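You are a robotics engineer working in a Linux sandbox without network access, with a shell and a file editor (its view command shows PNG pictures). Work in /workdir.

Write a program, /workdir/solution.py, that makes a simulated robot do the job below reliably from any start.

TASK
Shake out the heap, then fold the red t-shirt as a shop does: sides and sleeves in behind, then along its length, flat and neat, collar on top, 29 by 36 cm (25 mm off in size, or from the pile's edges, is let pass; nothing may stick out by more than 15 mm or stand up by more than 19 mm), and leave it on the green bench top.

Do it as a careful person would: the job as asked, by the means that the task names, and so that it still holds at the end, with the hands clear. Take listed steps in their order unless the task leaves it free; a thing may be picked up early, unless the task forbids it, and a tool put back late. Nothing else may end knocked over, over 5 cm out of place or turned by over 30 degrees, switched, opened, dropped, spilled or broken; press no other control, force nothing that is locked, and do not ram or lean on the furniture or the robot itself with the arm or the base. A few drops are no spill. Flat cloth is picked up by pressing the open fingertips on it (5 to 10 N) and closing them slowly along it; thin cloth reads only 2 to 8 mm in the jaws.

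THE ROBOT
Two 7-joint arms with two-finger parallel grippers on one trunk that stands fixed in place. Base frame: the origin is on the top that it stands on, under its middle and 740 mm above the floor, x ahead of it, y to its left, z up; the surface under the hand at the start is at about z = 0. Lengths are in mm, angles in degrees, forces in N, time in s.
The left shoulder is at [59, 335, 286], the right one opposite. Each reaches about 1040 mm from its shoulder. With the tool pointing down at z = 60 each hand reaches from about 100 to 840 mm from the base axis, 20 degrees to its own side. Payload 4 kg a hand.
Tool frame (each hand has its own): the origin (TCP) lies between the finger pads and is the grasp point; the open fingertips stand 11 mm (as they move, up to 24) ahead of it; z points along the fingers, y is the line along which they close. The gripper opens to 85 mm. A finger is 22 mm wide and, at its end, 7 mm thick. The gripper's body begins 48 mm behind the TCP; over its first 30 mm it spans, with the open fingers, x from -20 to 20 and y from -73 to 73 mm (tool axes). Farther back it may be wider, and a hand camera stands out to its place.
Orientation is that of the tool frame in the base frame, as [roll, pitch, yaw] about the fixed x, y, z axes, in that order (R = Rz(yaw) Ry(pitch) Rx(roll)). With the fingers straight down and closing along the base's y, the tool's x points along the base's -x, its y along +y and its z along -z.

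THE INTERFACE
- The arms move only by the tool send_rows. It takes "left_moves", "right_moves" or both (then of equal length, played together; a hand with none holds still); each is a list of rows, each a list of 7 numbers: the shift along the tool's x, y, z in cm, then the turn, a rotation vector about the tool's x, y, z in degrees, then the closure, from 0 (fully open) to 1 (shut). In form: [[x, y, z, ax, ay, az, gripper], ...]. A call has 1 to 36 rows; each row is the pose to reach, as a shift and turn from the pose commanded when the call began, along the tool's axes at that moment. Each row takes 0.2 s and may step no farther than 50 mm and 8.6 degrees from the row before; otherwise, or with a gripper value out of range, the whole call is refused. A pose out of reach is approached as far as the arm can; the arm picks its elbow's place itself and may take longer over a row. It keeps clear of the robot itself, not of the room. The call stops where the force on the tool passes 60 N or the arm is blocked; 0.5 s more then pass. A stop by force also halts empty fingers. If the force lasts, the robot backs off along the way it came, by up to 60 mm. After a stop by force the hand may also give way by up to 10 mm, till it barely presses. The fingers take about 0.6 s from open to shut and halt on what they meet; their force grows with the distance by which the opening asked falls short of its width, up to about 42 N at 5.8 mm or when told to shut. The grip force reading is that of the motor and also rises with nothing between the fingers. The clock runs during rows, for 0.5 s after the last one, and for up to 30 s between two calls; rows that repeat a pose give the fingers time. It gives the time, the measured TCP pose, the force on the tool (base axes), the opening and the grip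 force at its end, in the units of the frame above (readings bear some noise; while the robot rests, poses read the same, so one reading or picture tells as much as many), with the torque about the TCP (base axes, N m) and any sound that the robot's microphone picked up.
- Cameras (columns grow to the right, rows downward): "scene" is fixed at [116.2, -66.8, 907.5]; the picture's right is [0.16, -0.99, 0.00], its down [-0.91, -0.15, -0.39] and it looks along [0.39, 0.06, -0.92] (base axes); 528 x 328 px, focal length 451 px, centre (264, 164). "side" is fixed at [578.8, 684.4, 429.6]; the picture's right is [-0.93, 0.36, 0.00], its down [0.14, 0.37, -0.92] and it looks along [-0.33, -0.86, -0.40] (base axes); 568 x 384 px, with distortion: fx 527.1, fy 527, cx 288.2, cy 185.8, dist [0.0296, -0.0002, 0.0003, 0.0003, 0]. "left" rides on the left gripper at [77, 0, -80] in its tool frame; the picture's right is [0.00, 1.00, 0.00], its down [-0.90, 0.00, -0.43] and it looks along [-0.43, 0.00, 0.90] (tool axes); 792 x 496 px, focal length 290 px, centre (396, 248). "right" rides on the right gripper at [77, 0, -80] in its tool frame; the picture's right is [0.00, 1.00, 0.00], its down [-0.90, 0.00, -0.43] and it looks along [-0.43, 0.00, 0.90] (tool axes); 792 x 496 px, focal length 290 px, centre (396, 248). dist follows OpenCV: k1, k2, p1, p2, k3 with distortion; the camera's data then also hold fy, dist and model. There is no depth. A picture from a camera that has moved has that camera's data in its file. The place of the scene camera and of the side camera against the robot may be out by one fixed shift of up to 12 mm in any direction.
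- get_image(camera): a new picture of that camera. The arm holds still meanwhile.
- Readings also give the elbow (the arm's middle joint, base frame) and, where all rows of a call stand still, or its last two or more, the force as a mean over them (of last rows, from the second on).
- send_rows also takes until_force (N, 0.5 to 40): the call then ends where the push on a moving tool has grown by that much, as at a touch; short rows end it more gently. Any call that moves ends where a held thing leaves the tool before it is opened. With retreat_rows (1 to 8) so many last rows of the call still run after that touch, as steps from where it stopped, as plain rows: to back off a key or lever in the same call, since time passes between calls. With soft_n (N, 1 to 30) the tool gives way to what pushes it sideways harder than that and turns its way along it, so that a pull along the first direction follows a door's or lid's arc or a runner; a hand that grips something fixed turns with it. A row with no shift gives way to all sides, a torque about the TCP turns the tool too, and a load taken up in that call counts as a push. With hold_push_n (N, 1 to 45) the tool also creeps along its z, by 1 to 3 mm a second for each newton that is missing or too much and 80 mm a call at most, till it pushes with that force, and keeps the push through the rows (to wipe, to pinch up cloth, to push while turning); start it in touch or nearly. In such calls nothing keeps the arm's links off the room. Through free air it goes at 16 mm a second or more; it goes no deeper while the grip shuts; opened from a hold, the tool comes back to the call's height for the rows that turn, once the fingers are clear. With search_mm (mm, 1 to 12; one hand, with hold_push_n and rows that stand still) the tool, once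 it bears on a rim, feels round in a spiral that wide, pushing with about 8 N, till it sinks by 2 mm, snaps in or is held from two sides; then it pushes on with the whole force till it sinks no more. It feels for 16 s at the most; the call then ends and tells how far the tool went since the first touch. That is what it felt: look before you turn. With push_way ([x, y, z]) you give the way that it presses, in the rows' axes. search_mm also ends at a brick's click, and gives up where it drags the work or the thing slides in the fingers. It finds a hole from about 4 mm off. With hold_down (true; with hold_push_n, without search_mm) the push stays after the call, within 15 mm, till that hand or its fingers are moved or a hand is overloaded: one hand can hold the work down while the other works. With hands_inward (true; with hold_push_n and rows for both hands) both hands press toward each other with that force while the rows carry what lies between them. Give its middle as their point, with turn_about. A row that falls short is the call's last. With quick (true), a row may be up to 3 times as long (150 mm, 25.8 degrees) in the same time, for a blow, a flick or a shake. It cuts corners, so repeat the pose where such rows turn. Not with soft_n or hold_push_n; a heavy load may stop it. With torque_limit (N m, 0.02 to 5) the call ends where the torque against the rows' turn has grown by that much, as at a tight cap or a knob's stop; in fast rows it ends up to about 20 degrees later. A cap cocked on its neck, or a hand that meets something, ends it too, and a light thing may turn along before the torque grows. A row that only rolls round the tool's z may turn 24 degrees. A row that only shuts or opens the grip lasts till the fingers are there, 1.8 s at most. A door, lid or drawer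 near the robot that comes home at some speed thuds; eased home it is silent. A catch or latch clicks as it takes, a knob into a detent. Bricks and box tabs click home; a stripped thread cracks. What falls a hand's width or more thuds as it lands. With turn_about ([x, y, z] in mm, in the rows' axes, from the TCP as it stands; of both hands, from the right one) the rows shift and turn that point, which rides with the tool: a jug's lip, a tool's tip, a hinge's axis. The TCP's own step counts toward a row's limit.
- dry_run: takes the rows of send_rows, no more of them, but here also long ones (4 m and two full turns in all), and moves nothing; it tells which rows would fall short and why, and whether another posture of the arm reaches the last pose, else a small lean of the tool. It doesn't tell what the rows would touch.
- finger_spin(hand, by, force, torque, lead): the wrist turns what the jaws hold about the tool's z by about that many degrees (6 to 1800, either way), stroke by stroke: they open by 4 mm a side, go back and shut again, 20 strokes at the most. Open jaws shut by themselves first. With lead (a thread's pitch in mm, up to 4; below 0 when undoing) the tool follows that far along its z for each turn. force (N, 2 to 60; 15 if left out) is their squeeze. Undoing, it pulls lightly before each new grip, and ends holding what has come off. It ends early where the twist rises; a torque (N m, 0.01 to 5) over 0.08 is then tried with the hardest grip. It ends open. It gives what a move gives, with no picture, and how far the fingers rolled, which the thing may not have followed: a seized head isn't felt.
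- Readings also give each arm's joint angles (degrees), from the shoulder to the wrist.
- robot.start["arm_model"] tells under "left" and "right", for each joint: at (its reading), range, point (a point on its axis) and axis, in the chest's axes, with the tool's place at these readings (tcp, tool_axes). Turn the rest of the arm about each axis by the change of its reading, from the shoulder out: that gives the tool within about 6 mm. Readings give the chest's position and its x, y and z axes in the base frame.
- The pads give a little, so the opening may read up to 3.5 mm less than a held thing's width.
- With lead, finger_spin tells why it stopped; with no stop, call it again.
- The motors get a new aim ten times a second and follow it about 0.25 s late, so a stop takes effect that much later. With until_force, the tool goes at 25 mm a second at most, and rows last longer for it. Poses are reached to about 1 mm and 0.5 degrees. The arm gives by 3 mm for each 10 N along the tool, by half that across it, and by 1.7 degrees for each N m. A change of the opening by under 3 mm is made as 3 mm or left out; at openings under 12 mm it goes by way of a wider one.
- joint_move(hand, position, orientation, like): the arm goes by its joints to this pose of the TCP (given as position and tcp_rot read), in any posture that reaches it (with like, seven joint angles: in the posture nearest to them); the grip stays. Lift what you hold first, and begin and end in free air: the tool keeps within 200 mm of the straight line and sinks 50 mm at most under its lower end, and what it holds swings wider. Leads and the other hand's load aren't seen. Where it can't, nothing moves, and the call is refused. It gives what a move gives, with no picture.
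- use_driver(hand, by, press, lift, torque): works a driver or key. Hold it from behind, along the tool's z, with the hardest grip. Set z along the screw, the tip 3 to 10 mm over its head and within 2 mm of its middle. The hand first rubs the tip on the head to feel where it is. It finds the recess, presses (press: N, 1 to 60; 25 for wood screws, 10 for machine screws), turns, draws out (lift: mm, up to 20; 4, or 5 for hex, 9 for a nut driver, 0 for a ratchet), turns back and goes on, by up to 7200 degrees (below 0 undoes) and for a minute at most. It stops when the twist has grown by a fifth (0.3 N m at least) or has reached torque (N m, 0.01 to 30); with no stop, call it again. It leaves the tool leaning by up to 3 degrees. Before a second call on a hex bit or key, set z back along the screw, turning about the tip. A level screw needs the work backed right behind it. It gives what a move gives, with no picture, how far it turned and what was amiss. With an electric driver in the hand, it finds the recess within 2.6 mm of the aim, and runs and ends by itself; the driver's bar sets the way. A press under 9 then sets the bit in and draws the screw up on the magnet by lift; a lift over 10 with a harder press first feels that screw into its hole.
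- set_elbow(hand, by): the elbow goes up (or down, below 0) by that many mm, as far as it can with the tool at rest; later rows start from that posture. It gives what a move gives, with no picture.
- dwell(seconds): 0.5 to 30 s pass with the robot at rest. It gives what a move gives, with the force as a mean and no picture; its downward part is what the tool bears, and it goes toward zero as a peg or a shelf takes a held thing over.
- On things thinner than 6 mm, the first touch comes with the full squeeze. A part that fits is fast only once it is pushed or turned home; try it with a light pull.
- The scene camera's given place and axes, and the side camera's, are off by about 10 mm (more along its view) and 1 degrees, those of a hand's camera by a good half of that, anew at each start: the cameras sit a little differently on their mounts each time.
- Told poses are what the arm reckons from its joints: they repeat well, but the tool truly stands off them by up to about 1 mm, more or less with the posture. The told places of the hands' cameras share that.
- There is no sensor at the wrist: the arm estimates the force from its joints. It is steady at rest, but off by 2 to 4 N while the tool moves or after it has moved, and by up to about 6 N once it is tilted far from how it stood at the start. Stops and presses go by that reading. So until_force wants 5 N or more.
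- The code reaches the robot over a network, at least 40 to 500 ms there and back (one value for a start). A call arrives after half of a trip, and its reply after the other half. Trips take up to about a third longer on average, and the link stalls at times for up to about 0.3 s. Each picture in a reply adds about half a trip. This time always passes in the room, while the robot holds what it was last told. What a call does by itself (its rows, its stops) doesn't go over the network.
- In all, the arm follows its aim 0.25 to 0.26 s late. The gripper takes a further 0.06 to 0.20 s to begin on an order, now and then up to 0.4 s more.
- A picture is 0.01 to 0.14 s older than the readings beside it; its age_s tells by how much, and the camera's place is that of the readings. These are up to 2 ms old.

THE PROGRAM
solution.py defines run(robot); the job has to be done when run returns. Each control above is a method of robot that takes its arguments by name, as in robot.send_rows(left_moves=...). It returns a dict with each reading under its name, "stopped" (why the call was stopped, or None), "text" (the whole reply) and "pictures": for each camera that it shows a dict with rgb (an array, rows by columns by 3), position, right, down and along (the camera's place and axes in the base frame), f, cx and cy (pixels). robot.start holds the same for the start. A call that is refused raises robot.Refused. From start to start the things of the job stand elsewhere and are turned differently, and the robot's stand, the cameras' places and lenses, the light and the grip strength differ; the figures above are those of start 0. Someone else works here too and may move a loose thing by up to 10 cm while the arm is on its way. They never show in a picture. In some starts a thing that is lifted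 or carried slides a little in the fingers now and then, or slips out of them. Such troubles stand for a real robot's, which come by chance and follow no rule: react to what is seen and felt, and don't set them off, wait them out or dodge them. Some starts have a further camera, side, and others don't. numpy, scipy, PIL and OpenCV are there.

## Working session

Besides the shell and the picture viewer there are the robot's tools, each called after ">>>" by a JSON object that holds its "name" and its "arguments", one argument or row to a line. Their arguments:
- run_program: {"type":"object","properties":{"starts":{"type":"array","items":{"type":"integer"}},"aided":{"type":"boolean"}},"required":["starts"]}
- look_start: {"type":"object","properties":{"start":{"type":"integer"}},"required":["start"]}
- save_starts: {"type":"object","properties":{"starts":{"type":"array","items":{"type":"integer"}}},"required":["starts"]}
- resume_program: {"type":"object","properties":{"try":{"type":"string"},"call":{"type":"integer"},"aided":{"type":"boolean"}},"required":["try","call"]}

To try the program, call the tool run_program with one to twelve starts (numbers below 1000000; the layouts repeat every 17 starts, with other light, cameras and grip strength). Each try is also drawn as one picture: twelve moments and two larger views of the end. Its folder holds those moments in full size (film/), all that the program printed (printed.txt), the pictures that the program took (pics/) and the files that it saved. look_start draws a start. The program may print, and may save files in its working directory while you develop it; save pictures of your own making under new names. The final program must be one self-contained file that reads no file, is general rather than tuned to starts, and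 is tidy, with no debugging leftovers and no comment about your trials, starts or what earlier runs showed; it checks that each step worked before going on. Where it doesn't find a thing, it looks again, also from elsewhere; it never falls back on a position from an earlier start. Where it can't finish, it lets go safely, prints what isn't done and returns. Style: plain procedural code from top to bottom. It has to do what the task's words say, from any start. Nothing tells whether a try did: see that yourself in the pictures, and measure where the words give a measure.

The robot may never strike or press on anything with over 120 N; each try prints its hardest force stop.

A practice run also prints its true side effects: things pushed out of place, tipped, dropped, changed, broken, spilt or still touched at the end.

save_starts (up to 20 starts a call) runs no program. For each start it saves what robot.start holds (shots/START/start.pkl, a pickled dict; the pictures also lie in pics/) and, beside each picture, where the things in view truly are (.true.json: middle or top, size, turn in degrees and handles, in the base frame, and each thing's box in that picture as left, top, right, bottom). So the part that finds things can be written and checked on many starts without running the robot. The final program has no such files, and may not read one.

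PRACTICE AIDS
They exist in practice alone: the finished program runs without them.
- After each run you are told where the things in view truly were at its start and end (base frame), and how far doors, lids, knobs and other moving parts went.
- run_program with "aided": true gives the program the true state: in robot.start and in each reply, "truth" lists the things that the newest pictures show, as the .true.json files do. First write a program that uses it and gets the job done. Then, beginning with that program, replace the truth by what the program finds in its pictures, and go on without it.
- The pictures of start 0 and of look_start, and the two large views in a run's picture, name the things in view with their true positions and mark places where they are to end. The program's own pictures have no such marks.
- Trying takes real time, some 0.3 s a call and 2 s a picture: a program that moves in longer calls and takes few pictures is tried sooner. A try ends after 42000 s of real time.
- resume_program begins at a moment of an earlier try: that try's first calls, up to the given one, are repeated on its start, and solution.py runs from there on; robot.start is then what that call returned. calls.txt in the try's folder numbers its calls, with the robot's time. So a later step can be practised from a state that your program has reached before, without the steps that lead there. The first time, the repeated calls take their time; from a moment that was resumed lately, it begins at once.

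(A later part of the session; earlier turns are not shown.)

```bash
cd /workdir; cat dev/cloth.py dev/mock.py
```

```text
import numpy as np,cv2
from scipy.spatial import Delaunay
from jit import *
f4=lambda a:np.ascontiguousarray(np.c_[a,np.zeros(len(a))],np.float32)
@jit
def boxes(x:V,v:V,el:I,k:int,n:int,lo:V,hi:V,vm:float,dt:float,pad:float):
    for e in range(n):
        a=1e9;b=-1e9
        for j in range(k):
            i=el[e*k+j];p=x[i];q=p+(v[i]-vm)*dt
            a=min(a,min(p,q));b=max(b,max(p,q))
        lo[e]=a-pad;hi[e]=b+pad
@jit
def sweep(lo:V,hi:V,kl:F,kh:F,ids:I,n:int,ne:int,nt:int,el:I,rest:V,out:I,cap:int):
    m=0
    for a in range(n):
        la=lo[a];ha=hi[a];top=kh[a];ia=ids[a]
        for b in range(a+1,n):
            if kl[b]>top:break
            if anylt(min(ha-lo[b],hi[b]-la),0.0):continue
            ib=ids[b];p=ia;q=ib
            if ne>0:
                i0=el[p*2];i1=el[p*2+1];j0=el[q*2];j1=el[q*2+1]
                if i0==j0 or i0==j1 or i1==j0 or i1==j1:continue
                i2=j0;i3=j1
            else:
                if p<nt:p=ib;q=ia
                if p<nt or q>=nt:continue
                i0=p-nt;i1=el[q*3];i2=el[q*3+1];i3=el[q*3+2]
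                if i0==i1 or i0==i2 or i0==i3:continue
            if m<cap:
                out[m*4]=i0;out[m*4+1]=i1;out[m*4+2]=i2;out[m*4+3]=i3;m+=1
    return m
@jit
def narrow(x:V,v:V,gh:I,c:I,n:int,ee:int,ci:I,cw:V,cn:V,m:int,cap:int,h:float,dt:float):
    for k in range(n):
        i0=c[k*4];i1=c[k*4+1];i2=c[k*4+2];i3=c[k*4+3]
        if ee>0:
            d1=x[i1]-x[i0];d2=x[i3]-x[i2];r=x[i0]-x[i2]
            a=dot(d1,d1);e=dot(d2,d2);b=dot(d1,d2);f=dot(d2,r);g=dot(d1,r);den=a*e-b*b+1.0
            s=(b*f-g*e)/den
            if s<-0.05 or s>1.05:continue
            t=(a*f-b*g)/den
            if t<-0.05 or t>1.05:continue
            s=min(max(s,0.0),1.0);t=min(max((b*s+f)/e,0.0),1.0);s=min(max((b*t-g)/a,0.0),1.0)
            w0=1.0-s;w1=s;w2=t-1.0;w3=-t;nn=r+d1*s-d2*t
        else:
            d1=x[i2]-x[i1];d2=x[i3]-x[i1];r=x[i0]-x[i1]
            a=dot(d1,d1);e=dot(d2,d2);b=dot(d1,d2);f=dot(d2,r);g=dot(d1,r);den=a*e-b*b+0.001
            s=(g*e-b*f)/den;t=(a*f-b*g)/den
            if min(min(s,t),1.0-s-t)<-0.25:continue
            if s<0.0:s=0.0;t=min(max(f/e,0.0),1.0)
            elif t<0.0:t=0.0;s=min(max(g/a,0.0),1.0)
            elif s+t>1.0:t=min(max((f-g-b+a)/(a+e-b-b),0.0),1.0);s=1.0-t
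            w0=1.0;w1=s+t-1.0;w2=-s;w3=-t;nn=r-d1*s-d2*t
        dd=sqrt(dot(nn,nn)+1e-9);nn=nn/dd
        vr=dot(nn,v[i0]*w0+v[i1]*w1+v[i2]*w2+v[i3]*w3)
        if dd+min(vr,0.0)*dt*1.5>h+1.5:continue
        if m<cap:
            ci[m*4]=i0;ci[m*4+1]=i1;ci[m*4+2]=i2;ci[m*4+3]=i3
            cw[m*4]=w0;cw[m*4+1]=w1;cw[m*4+2]=w2;cw[m*4+3]=w3;cn[m]=nn;m+=1
    return m
@jit
def untangle(x:V,lo:V,hi:V,kl:F,kh:F,ids:I,n:int,nt:int,T:I,ed:I,eo:I,gh:I,G:V):
    m=0
    for a in range(n):
        la=lo[a];ha=hi[a];top=kh[a];ia=ids[a]
        for b in range(a+1,n):
            if kl[b]>top:break
            if anylt(min(ha-lo[b],hi[b]-la),0.0):continue
            p=ia;q=ids[b]
            if p<nt:p=q;q=ia
            if p<nt or q>=nt:continue
            p-=nt;i0=ed[p*2];i1=ed[p*2+1];j0=T[q*3];j1=T[q*3+1];j2=T[q*3+2]
            if i0==j0 or i0==j1 or i0==j2 or i1==j0 or i1==j1 or i1==j2:continue
            d1=x[j1]-x[j0];d2=x[j2]-x[j0];nn=cross(d1,d2);r=x[i0]-x[j0];E=x[i1]-x[i0];en=dot(E,nn)
            t=-dot(r,nn)/(en+1e-9)
            if t<0.0 or t>1.0:continue
            r=r+E*t;k=dot(nn,nn)+1e-9;s=dot(cross(r,d2),nn)/k;u=dot(cross(d1,r),nn)/k
            if min(min(s,u),1.0-s-u)<0.0:continue
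            m+=1;gh[i0]=4;gh[i1]=4;gh[j0]=4;gh[j1]=4;gh[j2]=4;g=0.0
            for j in range(2):
                if eo[p*2+j]>=0:
                    o=x[eo[p*2+j]]-x[i0];M=cross(E,o);R=cross(nn,M);R=R/sqrt(dot(R,R)+1e-9)
                    if dot(cross(E,R),M)<0.0:R=-R
                    g+=R-nn*dot(E,R)/(en+1e-9)
            g=g/sqrt(dot(g,g)+1.0)
            G[i0]+=g*(1.0-t);G[i1]+=g*t;G[j0]-=g*(1.0-s-u);G[j1]-=g*s;G[j2]-=g*u
    return m
@jit
def sub(x:V,v:V,xp:V,w:V,nr:V,n:int,ed:I,el:F,ne:int,be:I,bw:V,nb:int,ci:I,cw:V,cn:V,nc:int,pl:V,pd:F,npl:int,sp:V,sv:V,sr:F,si:I,ns:int,steps:int,dt:float,h:float,muc:float,mut:float,comp:float,drag:float,damp:float):
    for it in range(steps):
        for i in range(n):
            u=v[i];xp[i]=x[i]
            if w[i]>0.0:
                un=dot(u,nr[i])
                u=u*(1.0-damp*dt)+vec(0,0,-9810)*dt-nr[i]*un*min((abs(un)+300.0)*drag*dt,0.5)
            x[i]=x[i]+u*dt
        for k in range(nb):
            i0=be[k*4];i1=be[k*4+1];i2=be[k*4+2];i3=be[k*4+3]
            b=bw[k*2];w0=lane(b,0);w1=lane(b,1);w2=lane(b,2);w3=lane(b,3)
            d=(x[i0]*w0+x[i1]*w1+x[i2]*w2+x[i3]*w3)*bw[k*2+1]
            d=d+(d-(xp[i0]*w0+xp[i1]*w1+xp[i2]*w2+xp[i3]*w3)*bw[k*2+1])*20.0
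            x[i0]-=d*w0*w[i0];x[i1]-=d*w1*w[i1];x[i2]-=d*w2*w[i2];x[i3]-=d*w3*w[i3]
        for k in range(ne):
            i0=ed[k*2];i1=ed[k*2+1];d=x[i1]-x[i0];w0=w[i0];w1=w[i1]
            e=1.0-el[k]*rsqrt(dot(d,d)+1e-6)
            d=d*(max(e,0.0)+min(e,0.0)*comp)/(w0+w1+1e-6)
            x[i0]+=d*w0;x[i1]-=d*w1
        for k in range(nc):
            i0=ci[k*4];i1=ci[k*4+1];i2=ci[k*4+2];i3=ci[k*4+3]
            w0=cw[k*4];w1=cw[k*4+1];w2=cw[k*4+2];w3=cw[k*4+3];nn=cn[k]
            r=x[i0]*w0+x[i1]*w1+x[i2]*w2+x[i3]*w3;e=h-dot(r,nn)
            if e>0.0:
                d=r-(xp[i0]*w0+xp[i1]*w1+xp[i2]*w2+xp[i3]*w3);un=dot(d,nn)
                e=min(e,max(max(-un,0.0)+0.05,e-h*0.4))
                d=d-nn*un
                d=(nn*e-d*min(1.0,muc*e*rsqrt(dot(d,d)+1e-12)))/(w0*w0*w[i0]+w1*w1*w[i1]+w2*w2*w[i2]+w3*w3*w[i3]+0.05)
                x[i0]+=d*w0*w[i0];x[i1]+=d*w1*w[i1];x[i2]+=d*w2*w[i2];x[i3]+=d*w3*w[i3]
        for k in range(ns):
            i=si[k*2];j=si[k*2+1];d=x[i]-sp[j]-sv[j]*dt*tofloat(it);e=sqrt(dot(d,d)+1e-6)
            if e<sr[j]:x[i]+=d*min(sr[j]-e,1.0)/e*w[i]
        for i in range(n):
            p=x[i]
            if w[i]>0.0:
                for k in range(npl):
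                    nn=pl[k];e=pd[k]-dot(p,nn)
                    if e>0.0:
                        d=p-xp[i];d=d-nn*dot(d,nn)
                        p=p+nn*e-d*min(1.0,mut*e*rsqrt(dot(d,d)+1e-12))
                x[i]=p
            v[i]=(p-xp[i])/dt
@jit
def near(x:V,n:int,sp:V,sr:F,m:int,out:I,cap:int,pad:float):
    c=0
    for j in range(m):
        p=sp[j];r=sr[j]+pad;r=r*r
        for i in range(n):
            d=x[i]-p
            if dot(d,d)<r and c<cap:out[c*2]=i;out[c*2+1]=j;c+=1
    return c
@jit
def normals(x:V,n:int,t:I,nt:int,nr:V):
    for i in range(n):nr[i]=0.0
    for k in range(nt):
        a=t[k*3];b=t[k*3+1];c=t[k*3+2];d=cross(x[b]-x[a],x[c]-x[a]);nr[a]+=d;nr[b]+=d;nr[c]+=d
    for i in range(n):nr[i]=nr[i]/sqrt(dot(nr[i],nr[i])+1.0)
@jit
def raster(p:V,col:V,t:I,nt:int,img:V,zb:F,W:int,H:int):
    for k in range(nt):
        a=p[t[k*3]];b=p[t[k*3+1]];c=p[t[k*3+2]]
        lo=min(a,min(b,c));hi=max(a,max(b,c))
        if lane(lo,2)<=0.0:continue
        lo=max(lo+0.999,0.0);ar=lane(cross(b-a,c-a),2)
        if abs(ar)<1e-6:continue
        x0=toint(min(lane(lo,0),9999.0));x1=toint(max(min(lane(hi,0)+1.0,tofloat(W)),0.0));y0=toint(min(lane(lo,1),9999.0));y1=toint(max(min(lane(hi,1)+1.0,tofloat(H)),0.0))
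        for y in range(y0,y1):
            for x in range(x0,x1):
                q=vec(1,0,0)*tofloat(x)+vec(0,1,0)*tofloat(y)
                u=lane(cross(b-q,c-q),2)/ar;s=lane(cross(c-q,a-q),2)/ar;r=1.0-u-s
                if min(u,min(s,r))<-1e-4:continue
                z=lane(a*u+b*s+c*r,2);o=y*W+x
                if z>zb[o]:zb[o]=z;img[o]=col[t[k*3]]*u+col[t[k*3+1]]*s+col[t[k*3+2]]*r
ICM=3.
SHAPE=dict(hem=240,pit=(240,430),cuff_lo=(345,400),cuff_hi=(410,560),sho=(225,645),neck=(85,690),front=90,back=25)
def mesh(S=SHAPE,res=26):
    half=[(S['hem'],0),S['pit'],S['cuff_lo'],S['cuff_hi'],S['sho'],S['neck']];joined=[1,1,0,1,1]
    pts={};P=[];T=[];side=[]
    for face,dep in((1,S['front']),(-1,S['back'])):
        b=[];sh=[]
        for i in range(5):
            a,c=np.array(half[i],float),np.array(half[i+1],float);n=max(1,round(np.linalg.norm(c-a)/res))
            for k in range(n):b.append(a+(c-a)*k/n);sh.append(bool(joined[i]) or k==0)
        b.append(np.array(half[5],float));sh.append(True)
        n=max(3,round(np.pi*(S['neck'][0]+dep)/2/res))
        nk=[np.array([S['neck'][0]*np.cos(t),S['neck'][1]-dep*np.sin(t)]) for t in np.linspace(0,np.pi,n+1)[1:-1]]
        n=round(2*S['hem']/res);hm=[np.array([t,0.]) for t in np.linspace(-S['hem'],S['hem'],n+1)[1:-1]]
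        B=np.array(b+nk+[q*[-1,1] for q in b[::-1]]+hm);sh=sh+[False]*len(nk)+sh[::-1]+[False]*len(hm)
        poly=B.astype(np.float32).reshape(-1,1,2)
        G=[(x+(j%2)*res/2+face*res/4,y) for j,y in enumerate(np.arange(res*.85,800,res*.866)) for x in np.arange(-20,20)*res]
        G=[g for g in G if cv2.pointPolygonTest(poly,(float(g[0]),float(g[1])),True)>res*.55]
        Q=np.vstack([B,G]);sh+=[False]*len(G);ids=[]
        for q,s in zip(Q,sh):
            k=(round(q[0],1),round(q[1],1),0 if s else face)
            if k not in pts:pts[k]=len(P);P.append([q[0],q[1],k[2]])
            ids.append(pts[k])
        for t in Delaunay(Q).simplices:
            c=Q[t].mean(0);u,v=Q[t[1]]-Q[t[0]],Q[t[2]]-Q[t[0]];ar=u[0]*v[1]-u[1]*v[0]
            if abs(ar)>10 and cv2.pointPolygonTest(poly,(float(c[0]),float(c[1])),False)>0:
                T.append([ids[i] for i in (t if ar>0 else t[::-1])]);side.append(face)
    return np.array(P,float),np.array(T,np.int32),np.array(side)
class Cloth:
    def __init__(s,S=SHAPE,bend=0.004,h=2.6,muc=.4,mut=.6,comp=.15,drag=.0015,damp=.6):
        s.S=S;s.P,s.T,s.side=mesh(S);P=s.P;s.n=n=len(P);s.par=(h,muc,mut,comp,drag,damp);s.h=h
        E={}
        for k,t in enumerate(s.T):
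            for i in range(3):E.setdefault(tuple(sorted((t[i],t[(i+1)%3]))),[]).append((t[(i+2)%3],s.side[k]))
        rng=np.random.default_rng(0);keys=list(E);rng.shuffle(keys)
        s.ed=np.array(keys,np.int32);s.el=np.linalg.norm(P[s.ed[:,0],:2]-P[s.ed[:,1],:2],axis=1).astype(np.float32)
        be=[];bw=[];s.eo=np.array([([a for a,g in E[tuple(k)]]+[-1])[:2] for k in keys],np.int32);s.gh=np.zeros(n,np.int32);s.k=0;s.nx=0
        for k in keys:
            for f in(1,-1):
                o=[a for a,g in E[tuple(k)] if g==f]
                if len(o)==2:
                    i=[*k,*o];w=np.linalg.svd(np.c_[P[i,:2]-P[i,:2].mean(0),np.ones(4)].T)[2][-1];be.append(i);bw+=[w,[bend]*4]
        s.be=np.array(be,np.int32);s.bw=np.array(bw,np.float32)
        s.x=f4(P*[1,1,h*.6]+[0,0,5]);s.v=s.x*0;s.xp=s.x*0;s.nr=s.x*0;s.w=np.ones((n,4),np.float32)
        s.rest=f4(P*[1,1,40]);s.pl=f4(np.array([[0,0,1.]]));s.pd=np.array([h/2],np.float32)
        s.cap=120000;s.ce=np.zeros(s.cap*4,np.int32);s.cv=s.ce.copy();s.ci=s.ce.copy();s.cw=np.zeros((s.cap*4,4),np.float32);s.cn=np.zeros((s.cap,4),np.float32);s.si=np.zeros(20000,np.int32)
        s.vi=np.arange(n,dtype=np.int32);at=lambda x,y:int(np.linalg.norm(P[:,:2]-[x,y],axis=1).argmin())
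        s.corners=[at(-S['hem'],0),at(S['hem'],0),at(*S['cuff_hi']),at(-S['cuff_hi'][0],S['cuff_hi'][1])];s.neck=at(0,S['neck'][1]-S['back'])
    def box(s,el,k,vm):
        n=el.size//k;lo=np.zeros((n,4),np.float32);hi=lo.copy();boxes(s.x,s.v,el,k,n,lo,hi,vm,.024,s.h/2+1.2);return lo,hi
    def step(s,pin=None,goal=None,sp=None,sv=None,sr=None):
        "20 ms"
        vm=s.v.mean(0);ax=int(s.x.std(0).argmax());s.w[:]=1
        if pin is not None and len(pin):s.w[pin]=0;s.v[pin,:3]=(goal-s.x[pin,:3])/.02
        def sw(lo,hi,ne,nt,el,out):
            o=np.argsort(lo[:,ax]).astype(np.int32);lo=lo[o];hi=hi[o]
            return sweep(lo,hi,lo[:,ax].copy(),hi[:,ax].copy(),o,len(o),ne,nt,el,s.rest,out,s.cap)
        e=s.box(s.ed,2,vm);ne=sw(*e,1,0,s.ed,s.ce);a,b=s.box(s.T,3,vm),s.box(s.vi,1,vm);s.k+=1
        if s.nx or s.k%5==0:
            lo,hi=np.vstack([a[0],e[0]])+np.float32(s.h/2+1.1),np.vstack([a[1],e[1]])-np.float32(s.h/2+1.1);o=np.argsort(lo[:,ax]).astype(np.int32);lo=lo[o];hi=hi[o];G=s.x*0;s.gh=np.maximum(s.gh-2,0)
            s.nx=untangle(s.x,lo,hi,lo[:,ax].copy(),hi[:,ax].copy(),o,len(o),len(s.T),s.T,s.ed,s.eo,s.gh,G)
            if s.nx:G/=np.maximum(1,np.linalg.norm(G,axis=1))[:,None];s.x+=G*s.w*np.float32(ICM)
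            else:s.gh[:]=0
        nv=sw(np.vstack([a[0],b[0]]),np.vstack([a[1],b[1]]),0,len(s.T),s.T,s.cv)
        normals(s.x,s.n,s.T,len(s.T),s.nr)
        if sp is None:sp=sv=f4(np.zeros((1,3)));sr=np.zeros(1,np.float32)
        ns=near(s.x,s.n,sp,sr,len(sr),s.si,10000,25.)
        for k in range(4):
            m=narrow(s.x,s.v,s.gh,s.cv,nv,0,s.ci,s.cw,s.cn,0,s.cap,s.h,.005);m=narrow(s.x,s.v,s.gh,s.ce,ne,1,s.ci,s.cw,s.cn,m,s.cap,s.h,.005)
            sub(s.x,s.v,s.xp,s.w,s.nr,s.n,s.ed,s.el,len(s.el),s.be,s.bw,len(s.be),s.ci,s.cw,s.cn,m,s.pl,s.pd,len(s.pd),sp+sv*np.float32(k*.005),sv,sr,s.si,ns,5,.001,*s.par)
        s.stat=(ne,nv,m,s.nx)
def draw(cam,X,col,T,img=None,zb=None,size=(400,400)):
    if img is None:img=np.zeros((size[1],size[0],4),np.float32)+np.float32([70,110,70,0]);zb=np.zeros(img.shape[:2],np.float32)
    d=X-cam['position'];z=d@cam['along'];iz=np.where(z>15,1/np.maximum(z,15),-1)
    raster(f4(np.c_[cam['cx']+cam['f']*(d@cam['right'])*iz,cam['cy']+cam['f']*(d@cam['down'])*iz,iz]),f4(col),np.ascontiguousarray(T,np.int32),len(T),img,zb,img.shape[1],img.shape[0])
    return img,zb
def soup(c,tint=False):
    X=c.x[c.T.ravel(),:3].astype(float);n=np.cross(X[1::3]-X[::3],X[2::3]-X[::3]);n/=np.linalg.norm(n,axis=1)[:,None]+1e-9
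    sh=.5+.5*np.abs(n@[.3,.25,.92]);base=np.where((c.side[:,None]<0)&tint,[200,120,50],[175,62,52])
    return X,np.repeat(base*sh[:,None],3,0),np.arange(len(X)).reshape(-1,3)
if __name__=='__main__':
    import time,sys
    rows=[]
    for bend in(.002,.005,.012):
        c=Cloth(bend=bend);print(c.n,len(c.T));t0=time.time();ims=[]
        def shot(top):
            m=c.x[:,:3].mean(0)
            cam=dict(position=np.array([m[0],m[1],3000]),right=np.array([1,0,0]),down=np.array([0,-1,0]),along=np.array([0,0,-1])) if top else dict(position=np.array([m[0],m[1]-3000,450]),right=np.array([1,0,0]),down=np.array([0,0,-1]),along=np.array([0,1,0]))
            ims.append(draw({**cam,'f':900,'cx':130,'cy':150},*soup(c,True),size=(260,300))[0][:,:,2::-1])
        def go(i,p,T):
            a=c.x[i,:3].copy();n=int(T/.02)
            for k in range(n):c.step(np.array(i),a+(p-a.mean(0))*(k+1)/n)
        shot(1);i=np.argsort(np.linalg.norm(c.P[:,:2]-[60,300],axis=1))[:3]
        go(i,[60,300,600],2.5);go(i,[60,300,600],1);shot(0);print(c.stat);go(i,[60,300,100],2.5)
        for k in range(50):c.step()
        shot(1);print('heap',np.ptp(c.x,axis=0),c.stat,np.abs(c.v).max())
        i=[c.corners[0]];go(i,[0,300,950],3.5);go(i,[0,300,950],1.5);shot(0);print('hang',c.x[c.corners,2],c.stat)
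        go(i,[800,300,20],4);shot(1);print((time.time()-t0)/16);rows.append(np.hstack(ims))
    cv2.imwrite('/workdir/v/a.png',np.vstack(rows).astype(np.uint8))
import sys,os,pickle,json,time,importlib.util,numpy as np,cv2
sys.path.insert(0,'/workdir/dev')
from kin import *
import cloth as CL
from cloth import f4,draw,soup
HB=np.array([[0,45,-60,28],[0,-45,-60,28],[0,0,-100,44],[80,0,-82,22],[-45,0,-110,24],[55,24,-155,26],[55,-24,-155,26],[0,0,-170,46],[0,0,-240,50],[0,0,-310,54]],float)
def tipz(w):return 11+53*(np.cos(np.arcsin((w/2-5.1)/57))-.755)
BT=np.array([[0,1,3],[0,3,2],[4,5,7],[4,7,6],[0,1,5],[0,5,4],[2,3,7],[2,7,6],[0,2,6],[0,6,4],[1,3,7],[1,7,5]])
BV=np.array([[a,b,c] for a in(-1,1) for b in(-1,1) for c in(-1,1)])
def box(c,h):return (c+BV*h)[BT]
def tube(a,b,r,n=10):
    a,b=np.array(a,float),np.array(b,float);d=(b-a)/np.linalg.norm(b-a);u=np.cross(d,[.3,.5,.81]);u/=np.linalg.norm(u);v=np.cross(d,u);t=np.linspace(0,2*np.pi,n+1);o=r*(np.outer(np.cos(t),u)+np.outer(np.sin(t),v));T=[]
    m=max(1,int(np.linalg.norm(b-a)/70));L=np.linspace(a,b,m+1)
    for i in range(n):
        for p,q in zip(L,L[1:]):T+=[[p+o[i],p+o[i+1],q+o[i]],[q+o[i],q+o[i+1],p+o[i+1]]]
        T+=[[a,a+o[i],a+o[i+1]],[b,b+o[i],b+o[i+1]]]
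    return np.array(T)
def heap(seed):
    f=f'/workdir/dev/heaps/{seed}.npy'
    if not os.path.exists(f):
        os.makedirs('/workdir/dev/heaps',exist_ok=True);c=CL.Cloth();rng=np.random.default_rng(seed)
        if seed%2:c.x[:,0]*=-1;c.x[:,2]=10-c.x[:,2]
        i=np.argsort(np.linalg.norm(c.P[:,:2]-c.P[rng.integers(c.n),:2],axis=1))[:2];a=c.x[i,:3].copy();m=a.mean(0)
        for k in range(170):c.step(i,a+(np.array([0,0,900])-m)*min(1,(k+1)/130))
        c.pl=f4(np.array([[0,0,1.]]+[[np.cos(t),np.sin(t),0] for t in np.arange(8)*np.pi/4]))
        for k in range(200):
            c.pd=np.float32([c.h/2]+[-max(120,330-4*k)]*8);c.step(i,a-m+[50*np.cos(k*.09),50*np.sin(k*.13),900-k*3.9])
        c.pl=c.pl[:1].copy();c.pd=c.pd[:1].copy()
        for k in range(60):c.step()
        np.save(f,c.x)
    return np.load(f)
class Robot:
    class Refused(Exception):pass
    def __init__(s,n,seed=0,aided=True,state=None,**ck):
        d=pickle.load(open(f'/workdir/shots/{n}/start.pkl','rb'));s.M=d['arm_model'];s.clock=0;s.aided=aided;s.rng=rng=np.random.default_rng(seed*100+n)
        tr=json.load(open(f'/workdir/shots/{n}/pics/000_scene.true.json'))['things'];s.b=b=tr[0];a=np.radians(b['yaw'])
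        s.u=np.array([np.cos(a),np.sin(a),0]);s.v=np.array([np.sin(a),-np.cos(a),0]);s.wall=s.v@b['top']+390;s.end=s.u@b['top']+639
        s.c=c=CL.Cloth(**ck);x=heap(seed)[:,:3];x=Rot.from_euler('z',rng.uniform(0,6.3)).apply(x-x.mean(0)*[1,1,0])+np.array(tr[1]['centre'])*[1,1,0];x-=s.v*max(0,(x@s.v).max()-s.wall+5);c.x=f4(x)
        if state is not None:c.x=f4(state(s))
        c.pl=f4(np.array([[0,0,1],-s.v]));c.pd=np.float32([c.h/2,-s.wall+2])
        s.q={h:np.array(d[h+'_joint angles']) for h in('left','right')};s.cmd={h:fk(s.M[h],s.q[h])[:2] for h in s.q};s.w={h:85. for h in s.q};s.g={h:85. for h in s.q};s.held={h:None for h in s.q};s.w0=dict(s.w)
        s.cams={k:v for k,v in d['pictures'].items() if k in('scene','side')};s.err={k:(rng.normal(0,3 if k in s.q else 7,3),Rot.from_rotvec(rng.normal(0,.3 if k in s.q else .6,3),degrees=True).as_matrix()) for k in d['pictures']}
        s.still=99;s.awake=0;s.film=[];s.ev=[];s.cpu=None;s.comp=0;s.lastsp=None;s.slip=0;s.layers=1;s.sticky=None
        s.fixed=np.array([[60,y,z,48] for y in(330,-330) for z in range(0,300,30)]+[[0,0,z,48] for z in(0,30,60,90)]+[[-.2*(z-90),0,z,22] for z in range(110,900,25)],float)
        s.start={**s.rep(),'arm_model':s.M,'chest position':[0,0,286.],'pictures':{k:s.pic(k) for k in d['pictures']}};s.cpu=time.process_time()
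    def truth(s):
        c=s.c;x=c.x[:,:3].astype(float);m=np.zeros((400,400),np.uint8)
        for t in ((x[:,:2]-x[:,:2].mean(0))/4+200)[c.T].astype(np.int32):cv2.fillConvexPoly(m,t,1)
        A=c.P[c.T[c.side>0],:2];u,v=A[:,1]-A[:,0],A[:,2]-A[:,0];A=np.abs(u[:,0]*v[:,1]-u[:,1]*v[:,0]).sum()/2
        return [s.b,dict(name='red t-shirt',centre=x.mean(0).round().tolist(),own_corners=x[c.corners].round().tolist(),neck=x[c.neck].round().tolist(),top_z=round(x[:,2].max()),lies_open=round(m.sum()*16/A,2))]
    def rep(s,stopped=None):
        r={'stopped':stopped,'clock':round(s.clock,1),'pictures':{},'text':''}
        if s.aided:r['truth']=s.truth()
        F=s.forces()
        for h in s.q:
            p,Rm,P,A=fk(s.M[h],s.q[h]);r[h+'_position']=np.round(p,1).tolist();r[h+'_tcp_rot']=Rot.from_matrix(Rm).as_euler('xyz',degrees=True).round(1).tolist();r[h+'_force']=(F[h]+s.rng.normal(0,1.5,3)).round(1).tolist()
            r[h+'_gripper_width']=round(max(s.w[h],4.3 if s.held[h] else 0),1);r[h+'_joint angles']=s.q[h].round(1).tolist();r[h+'_elbow']=P[3].tolist()
        s.cpu=time.process_time();return r
    def forces(s):
        F={h:np.zeros(3) for h in s.q}
        if all(s.held.values()):
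            i,j=s.held['left'][0],s.held['right'][0];c=s.c;d=c.x[i,None,:3]-c.x[j,:3];L=np.linalg.norm(d,axis=2);e=(L-np.linalg.norm(c.P[i,None,:2]-c.P[j,:2],axis=2)*1.01).max()
            f=max(0,e)*.5*d.mean((0,1))/L.mean();F={'left':-f,'right':f}
        for h in s.q:
            p,Rm,_,_=fk(s.M[h],s.q[h]);F[h][2]+=max(0,3-(p+Rm[:,2]*tipz(s.w[h]))[2])*3.3
        return F
    def balls(s,h):
        p,Rm,P,A=fk(s.M[h],s.q[h]);B=[np.c_[p+HB[:,:3]@Rm.T,HB[:,3]]]
        for a,b in((P[5],P[3]),(P[3],P[1])):B.append(np.c_[np.linspace(a,b,7)[1:],[48]*6])
        return np.vstack(B),p,Rm
    def tick(s,T=.1):
        "advance 0.1 s to the present q"
        c=s.c;n=int(round(T/.02));B={h:s.balls(h) for h in s.q};pin=[];goal=[]
        for h in s.q:
            _,p,Rm=B[h];w=s.w[h];s.w[h]+=np.clip(s.g[h]-w,-140*T,140*T);loc=(c.x[:,:3]-p)@Rm
            if s.held[h] and s.w[h]>w and s.w[h]>9:s.held[h]=None
            if s.w[h]<w and w>8 and not s.held[h]:
                tz=tipz(w);k=(np.abs(loc[:,0])<14)&(np.abs(loc[:,1])<w/2+3)&(loc[:,2]<tz+(1 if p[2]>45 else 4))&(loc[:,2]>tz-40)
                if k.any():
                    i=np.nonzero(k)[0];s.held[h]=(i,loc[i].copy(),w,p[2]<45);s.ev.append(f'{s.clock:.1f} {h} holds {len(i)} at {c.P[i].mean(0).round().tolist()} spread {np.ptp(c.P[i,:2],axis=0).round().tolist()}')
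            if s.held[h] and s.slip and s.w[h]<1 and p[2]>80 and s.rng.random()<s.slip*T:s.held[h]=None;s.ev.append(f'{s.clock:.1f} {h} SLIP')
            if s.held[h]:
                i,l,w0,flat=s.held[h];k=max(s.w[h],9)/w0;l2=l*[1,k,1];l2[:,2]+=tipz(s.w[h])-tipz(w0)
                if flat:l2[:,2]-=np.maximum(w0/2+3-np.abs(l[:,1]),0)*np.sqrt(max(0,1-k*k))*.9
                pin+=list(i);goal+=list(p+l2@Rm.T)
        sp=np.vstack([B['left'][0],B['right'][0],s.fixed]);old=s.lastsp if s.lastsp is not None else sp;s.lastsp=sp;s.clock+=T
        for h in s.q:
            b=B[h][0];gap=min((s.wall-b[:,:3]@s.v-b[:,3]).min(),(b[:,:3]@s.u-b[:,3]-s.end+1278).min(),(b[:,2]-b[:,3]).min())
            if gap<0 and not(s.ev and 'HIT' in s.ev[-1]):s.ev.append(f'{s.clock:.1f} {h} HIT room {gap:.0f}')
        a,b=B['left'][0],B['right'][0];gap=(np.linalg.norm(a[:,None,:3]-b[:,:3],axis=2)-a[:,3:]-b[:,3]).min()
        if gap<0 and not(s.ev and 'HIT' in s.ev[-1]):s.ev.append(f'{s.clock:.1f} HIT arms {gap:.0f}')
        nearby=min(np.linalg.norm(c.x[::5,:3]-B[h][1],axis=1).min() for h in s.q)<70
        if pin or nearby:s.still=min(s.still,0)
        if s.still<.8:
            s.awake+=T;pin=np.array(pin,int);a=c.x[pin,:3].copy();x0=c.x.copy();sv=f4((sp-old)[:,:3]/T)
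            for k in range(n):c.step(pin,a+(np.array(goal).reshape(-1,3)-a)*(k+1)/n,f4(old[:,:3]+(sp-old)[:,:3]*k/n),sv,np.float32(sp[:,3]-6))
            s.still=s.still+T if np.abs(c.x-x0).max()<3 else 0
    def enter(s):
        t=time.process_time()-s.cpu;s.comp+=t
        for k in range(int(np.ceil(min(t,3)/.1))):s.tick()
    def snap(s):
        cam=dict(position=np.array([380,0,2600.])+s.u*(s.end-640)*.5,right=-s.u,down=-s.v,along=np.array([0,0,-1.]),f=640,cx=160,cy=100);cam['position']=s.u*(s.end-500)+s.v*(s.wall-370)+[0,0,2600]
        im=s.render(cam,(320,220),True,thin=True);cv2.putText(im,f'{s.clock:.0f}',(2,12),0,.45,(255,255,255));s.film.append(im)
    def send_rows(s,left_moves=None,right_moves=None,quick=False,hold_push_n=None,until_force=None,**k):
        s.enter();mv={h:np.array(m) for h,m in(('left',left_moves),('right',right_moves)) if m is not None};n=len(list(mv.values())[0]);c0=dict(s.cmd);stop=None
        for h,m in mv.items():
            z=np.vstack([np.zeros(7),m]);R=Rot.from_rotvec(z[:,3:6],degrees=True);k=3 if quick else 1;da=np.degrees((R[:-1].inv()*R[1:]).magnitude()).max();dp=np.linalg.norm(np.diff(z[:,:3],axis=0),axis=1).max()
            if n>36 or len(m)!=n or dp>5*k or da>8.6*k or m[:,6].min()<0 or m[:,6].max()>1:raise s.Refused(f'row too long {dp} {da}')
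        for i in range(n):
            q1={};dq=0
            for h,m in mv.items():
                p=c0[h][0]+c0[h][1]@m[i,:3]*10;R=c0[h][1]@Rot.from_rotvec(m[i,3:6],degrees=True).as_matrix();s.g[h]=85*(1-m[i,6])
                if hold_push_n:p[2]=1-R[2,2]*tipz(s.g[h])
                q1[h],e=ik(s.M[h],s.q[h],p,R,8);s.cmd[h]=(p,R) if e<3 else fk(s.M[h],q1[h])[:2];dq=max(dq,np.abs(q1[h]-s.q[h]).max())
                if e>5 and not(s.ev and 'SHORT' in s.ev[-1]):s.ev.append(f'{s.clock:.1f} {h} SHORT {e:.0f} {q1[h].round()}')
            k=max(2,int(np.ceil(dq/7.5)));q0=dict(s.q)
            for j in range(k):
                for h in q1:s.q[h]=q0[h]+(q1[h]-q0[h])*(j+1)/k
                s.tick()
            f=max(np.linalg.norm(x) for x in s.forces().values())
            if f>60 or(until_force and f>until_force):stop='force';break
        for j in range(6):s.tick()
        s.snap();return s.rep(stop)
    def dwell(s,seconds):
        s.enter()
        for j in range(int(seconds*10)):s.tick()
        return s.rep()
    def set_elbow(s,hand,by):
        s.enter();m=s.M[hand];q=s.q[hand];p,R,P,A=fk(m,q);z0=P[3,2];sg=np.sign(by)
        for it in range(150):
            _,_,P,A=fk(m,q);nv=np.linalg.svd(jac(p,P,A))[2][-1];z=[fk(m,q+nv*d)[2][3,2] for d in(1.5,-1.5)];k=int(np.argmax(np.array(z)*sg))
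            if (z[k]-P[3,2])*sg<=0 or (P[3,2]-z0)*sg>=abs(by):break
            q,_=ik(m,q+nv*(1.5,-1.5)[k],p,R)
        s.q[hand]=q
        for j in range(16):s.tick()
        return s.rep()
    def render(s,cam,size,tint=False,thin=False):
        W,H=size;X,Y=np.meshgrid((np.arange(W,dtype=np.float32)-cam['cx'])/cam['f'],(np.arange(H,dtype=np.float32)-cam['cy'])/cam['f']);o=cam['position']
        comp=lambda a:X*np.float32(cam['right']@a)+Y*np.float32(cam['down']@a)+np.float32(cam['along']@a)
        du,dv,dz=comp(s.u),comp(s.v),comp(np.array([0,0,1.]));t=np.where(dz<-1e-4,-o[2]/np.minimum(dz,-1e-4),1e5);tw=np.where(dv>1e-4,(s.wall-o@s.v)/np.maximum(dv,1e-4),1e5);tt=np.minimum(t,tw)
        U,Vv,Z=o@s.u+du*tt,o@s.v+dv*tt,o[2]+dz*tt;lab=np.where(tw<t,np.where(Z<240,1,2),np.where((Vv<s.wall-780)|(U<s.end-1278)|(tt>9e4),3,np.where(U>s.end,4,0)))
        img=np.float32([[72,102,72,0],[66,32,10,0],[112,108,80,0],[80,72,55,0],[100,48,22,0]])[lab];zb=(1/tt).astype(np.float32)
        if not thin:
            if not hasattr(s,'tex'):s.tex=sum(cv2.resize(s.rng.normal(0,a,(n,n)).astype(np.float32),(700,700),interpolation=cv2.INTER_CUBIC) for n,a in((15,.05),(40,.035),(100,.025),(250,.012)))
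            img*=(1+cv2.remap(s.tex,np.float32(U/3+350),np.float32(Vv/3+350),1,borderMode=cv2.BORDER_REFLECT))[...,None]
        draw(cam,*soup(s.c,tint),img,zb);parts=[(tube([0,0,0],[0,0,90],48),120),(tube([0,0,90],[-160,0,900],16),70),(tube(s.u*(s.end-1140)+s.v*(s.wall-263),s.u*(s.end-1140)+s.v*(s.wall-263)+[0,0,60],105),[50,68,105])]
        for h in s.q:
            p,Rm,P,A=fk(s.M[h],s.q[h]);w=s.w[h];tz=tipz(w);k=.3 if thin else 1
            parts+=[(tube(P[0]*[1,1,0],P[1]+[0,0,40],46),170),(tube(P[1],P[3],46*k),170),(tube(P[3],P[5],44*k),170),(tube(P[5],p-Rm[:,2]*142,42*k),170)]
            G=[tube([0,0,-142],[0,0,-66],30*k)]+[box(np.array([0,g*(w/2+4),tz-19]),[11,4,19]) for g in(1,-1)]+[tube([0,g*(w/2+10),tz-38],[0,g*(w/4+42),-62],12) for g in(1,-1)]
            if np.linalg.norm(p-o)>130:G+=[box(np.array([80,0,-85]),[14,14,14]),box(np.array([50,0,-155]),[28*k,45*k,12])]
            parts.append((np.vstack(G)@Rm.T+p,35))
        for T,col in parts:
            n=np.cross(T[:,1]-T[:,0],T[:,2]-T[:,0]);sh=.6+.4*np.abs(n@[.3,.25,.92])/(np.linalg.norm(n,axis=1)+1e-9);draw(cam,T.reshape(-1,3),np.repeat(sh[:,None]*np.ones(3)*col,3,0),np.arange(T.size//3).reshape(-1,3),img,zb)
        if not thin:img=cv2.GaussianBlur(img,(0,0),.8)+s.rng.normal(0,2,(H,W,1)).astype(np.float32)
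        return np.ascontiguousarray(img[...,:3].clip(0,255).astype(np.uint8))
    def pic(s,k):
        if k in s.q:
            p,R,_,_=fk(s.M[k],s.q[k]);cam=dict(position=p+R@[77,0,-80],right=R@[0,1.,0],down=R@[-.9021,0,-.4315],along=R@[-.4315,0,.9021],f=289.5,cx=396.,cy=248.);size=(792,496)
        else:cam={a:b for a,b in s.cams[k].items() if a not in('rgb','dist')};R=np.eye(3);size=s.cams[k]['rgb'].shape[1::-1]
        d,E=s.err[k];E=R@E@R.T;true={**cam,'position':cam['position']+R@d,**{a:E@cam[a] for a in('right','down','along')}}
        return {**cam,'age_s':.05,'rgb':s.render(true,size)}
    def get_image(s,camera):
        s.enter();s.tick();r={'stopped':None,'pictures':{camera:s.pic(camera)}}
        if s.aided:r['truth']=s.truth()
        s.cpu=time.process_time();return r
    def savefilm(s,f,cols=5,last=40):
        F=s.film[-last:] or [np.zeros((220,320,3),np.uint8)];F=F+[F[0]*0]*(-len(F)%cols);cv2.imwrite(f,np.vstack([np.hstack(F[i:i+cols]) for i in range(0,len(F),cols)])[:,:,::-1])
def load(f):
    sp=importlib.util.spec_from_file_location('sol',f);m=importlib.util.module_from_spec(sp);sp.loader.exec_module(m);return m
if __name__=='__main__':
    m=load(os.path.abspath(sys.argv[1]));n,seed=int(sys.argv[2]),int(sys.argv[3]);d=f'/workdir/loc/{n}_{seed}';os.makedirs(d,exist_ok=True);os.chdir(d);os.system('rm -f *')
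    r=Robot(n,seed);t0=time.time()
    try:m.run(r)
    finally:
        r.savefilm('film.png');print(*r.ev,sep='\n');print('clock',round(r.clock),'awake',round(r.awake),'compute',round(r.comp,1),'real',round(time.time()-t0))
```

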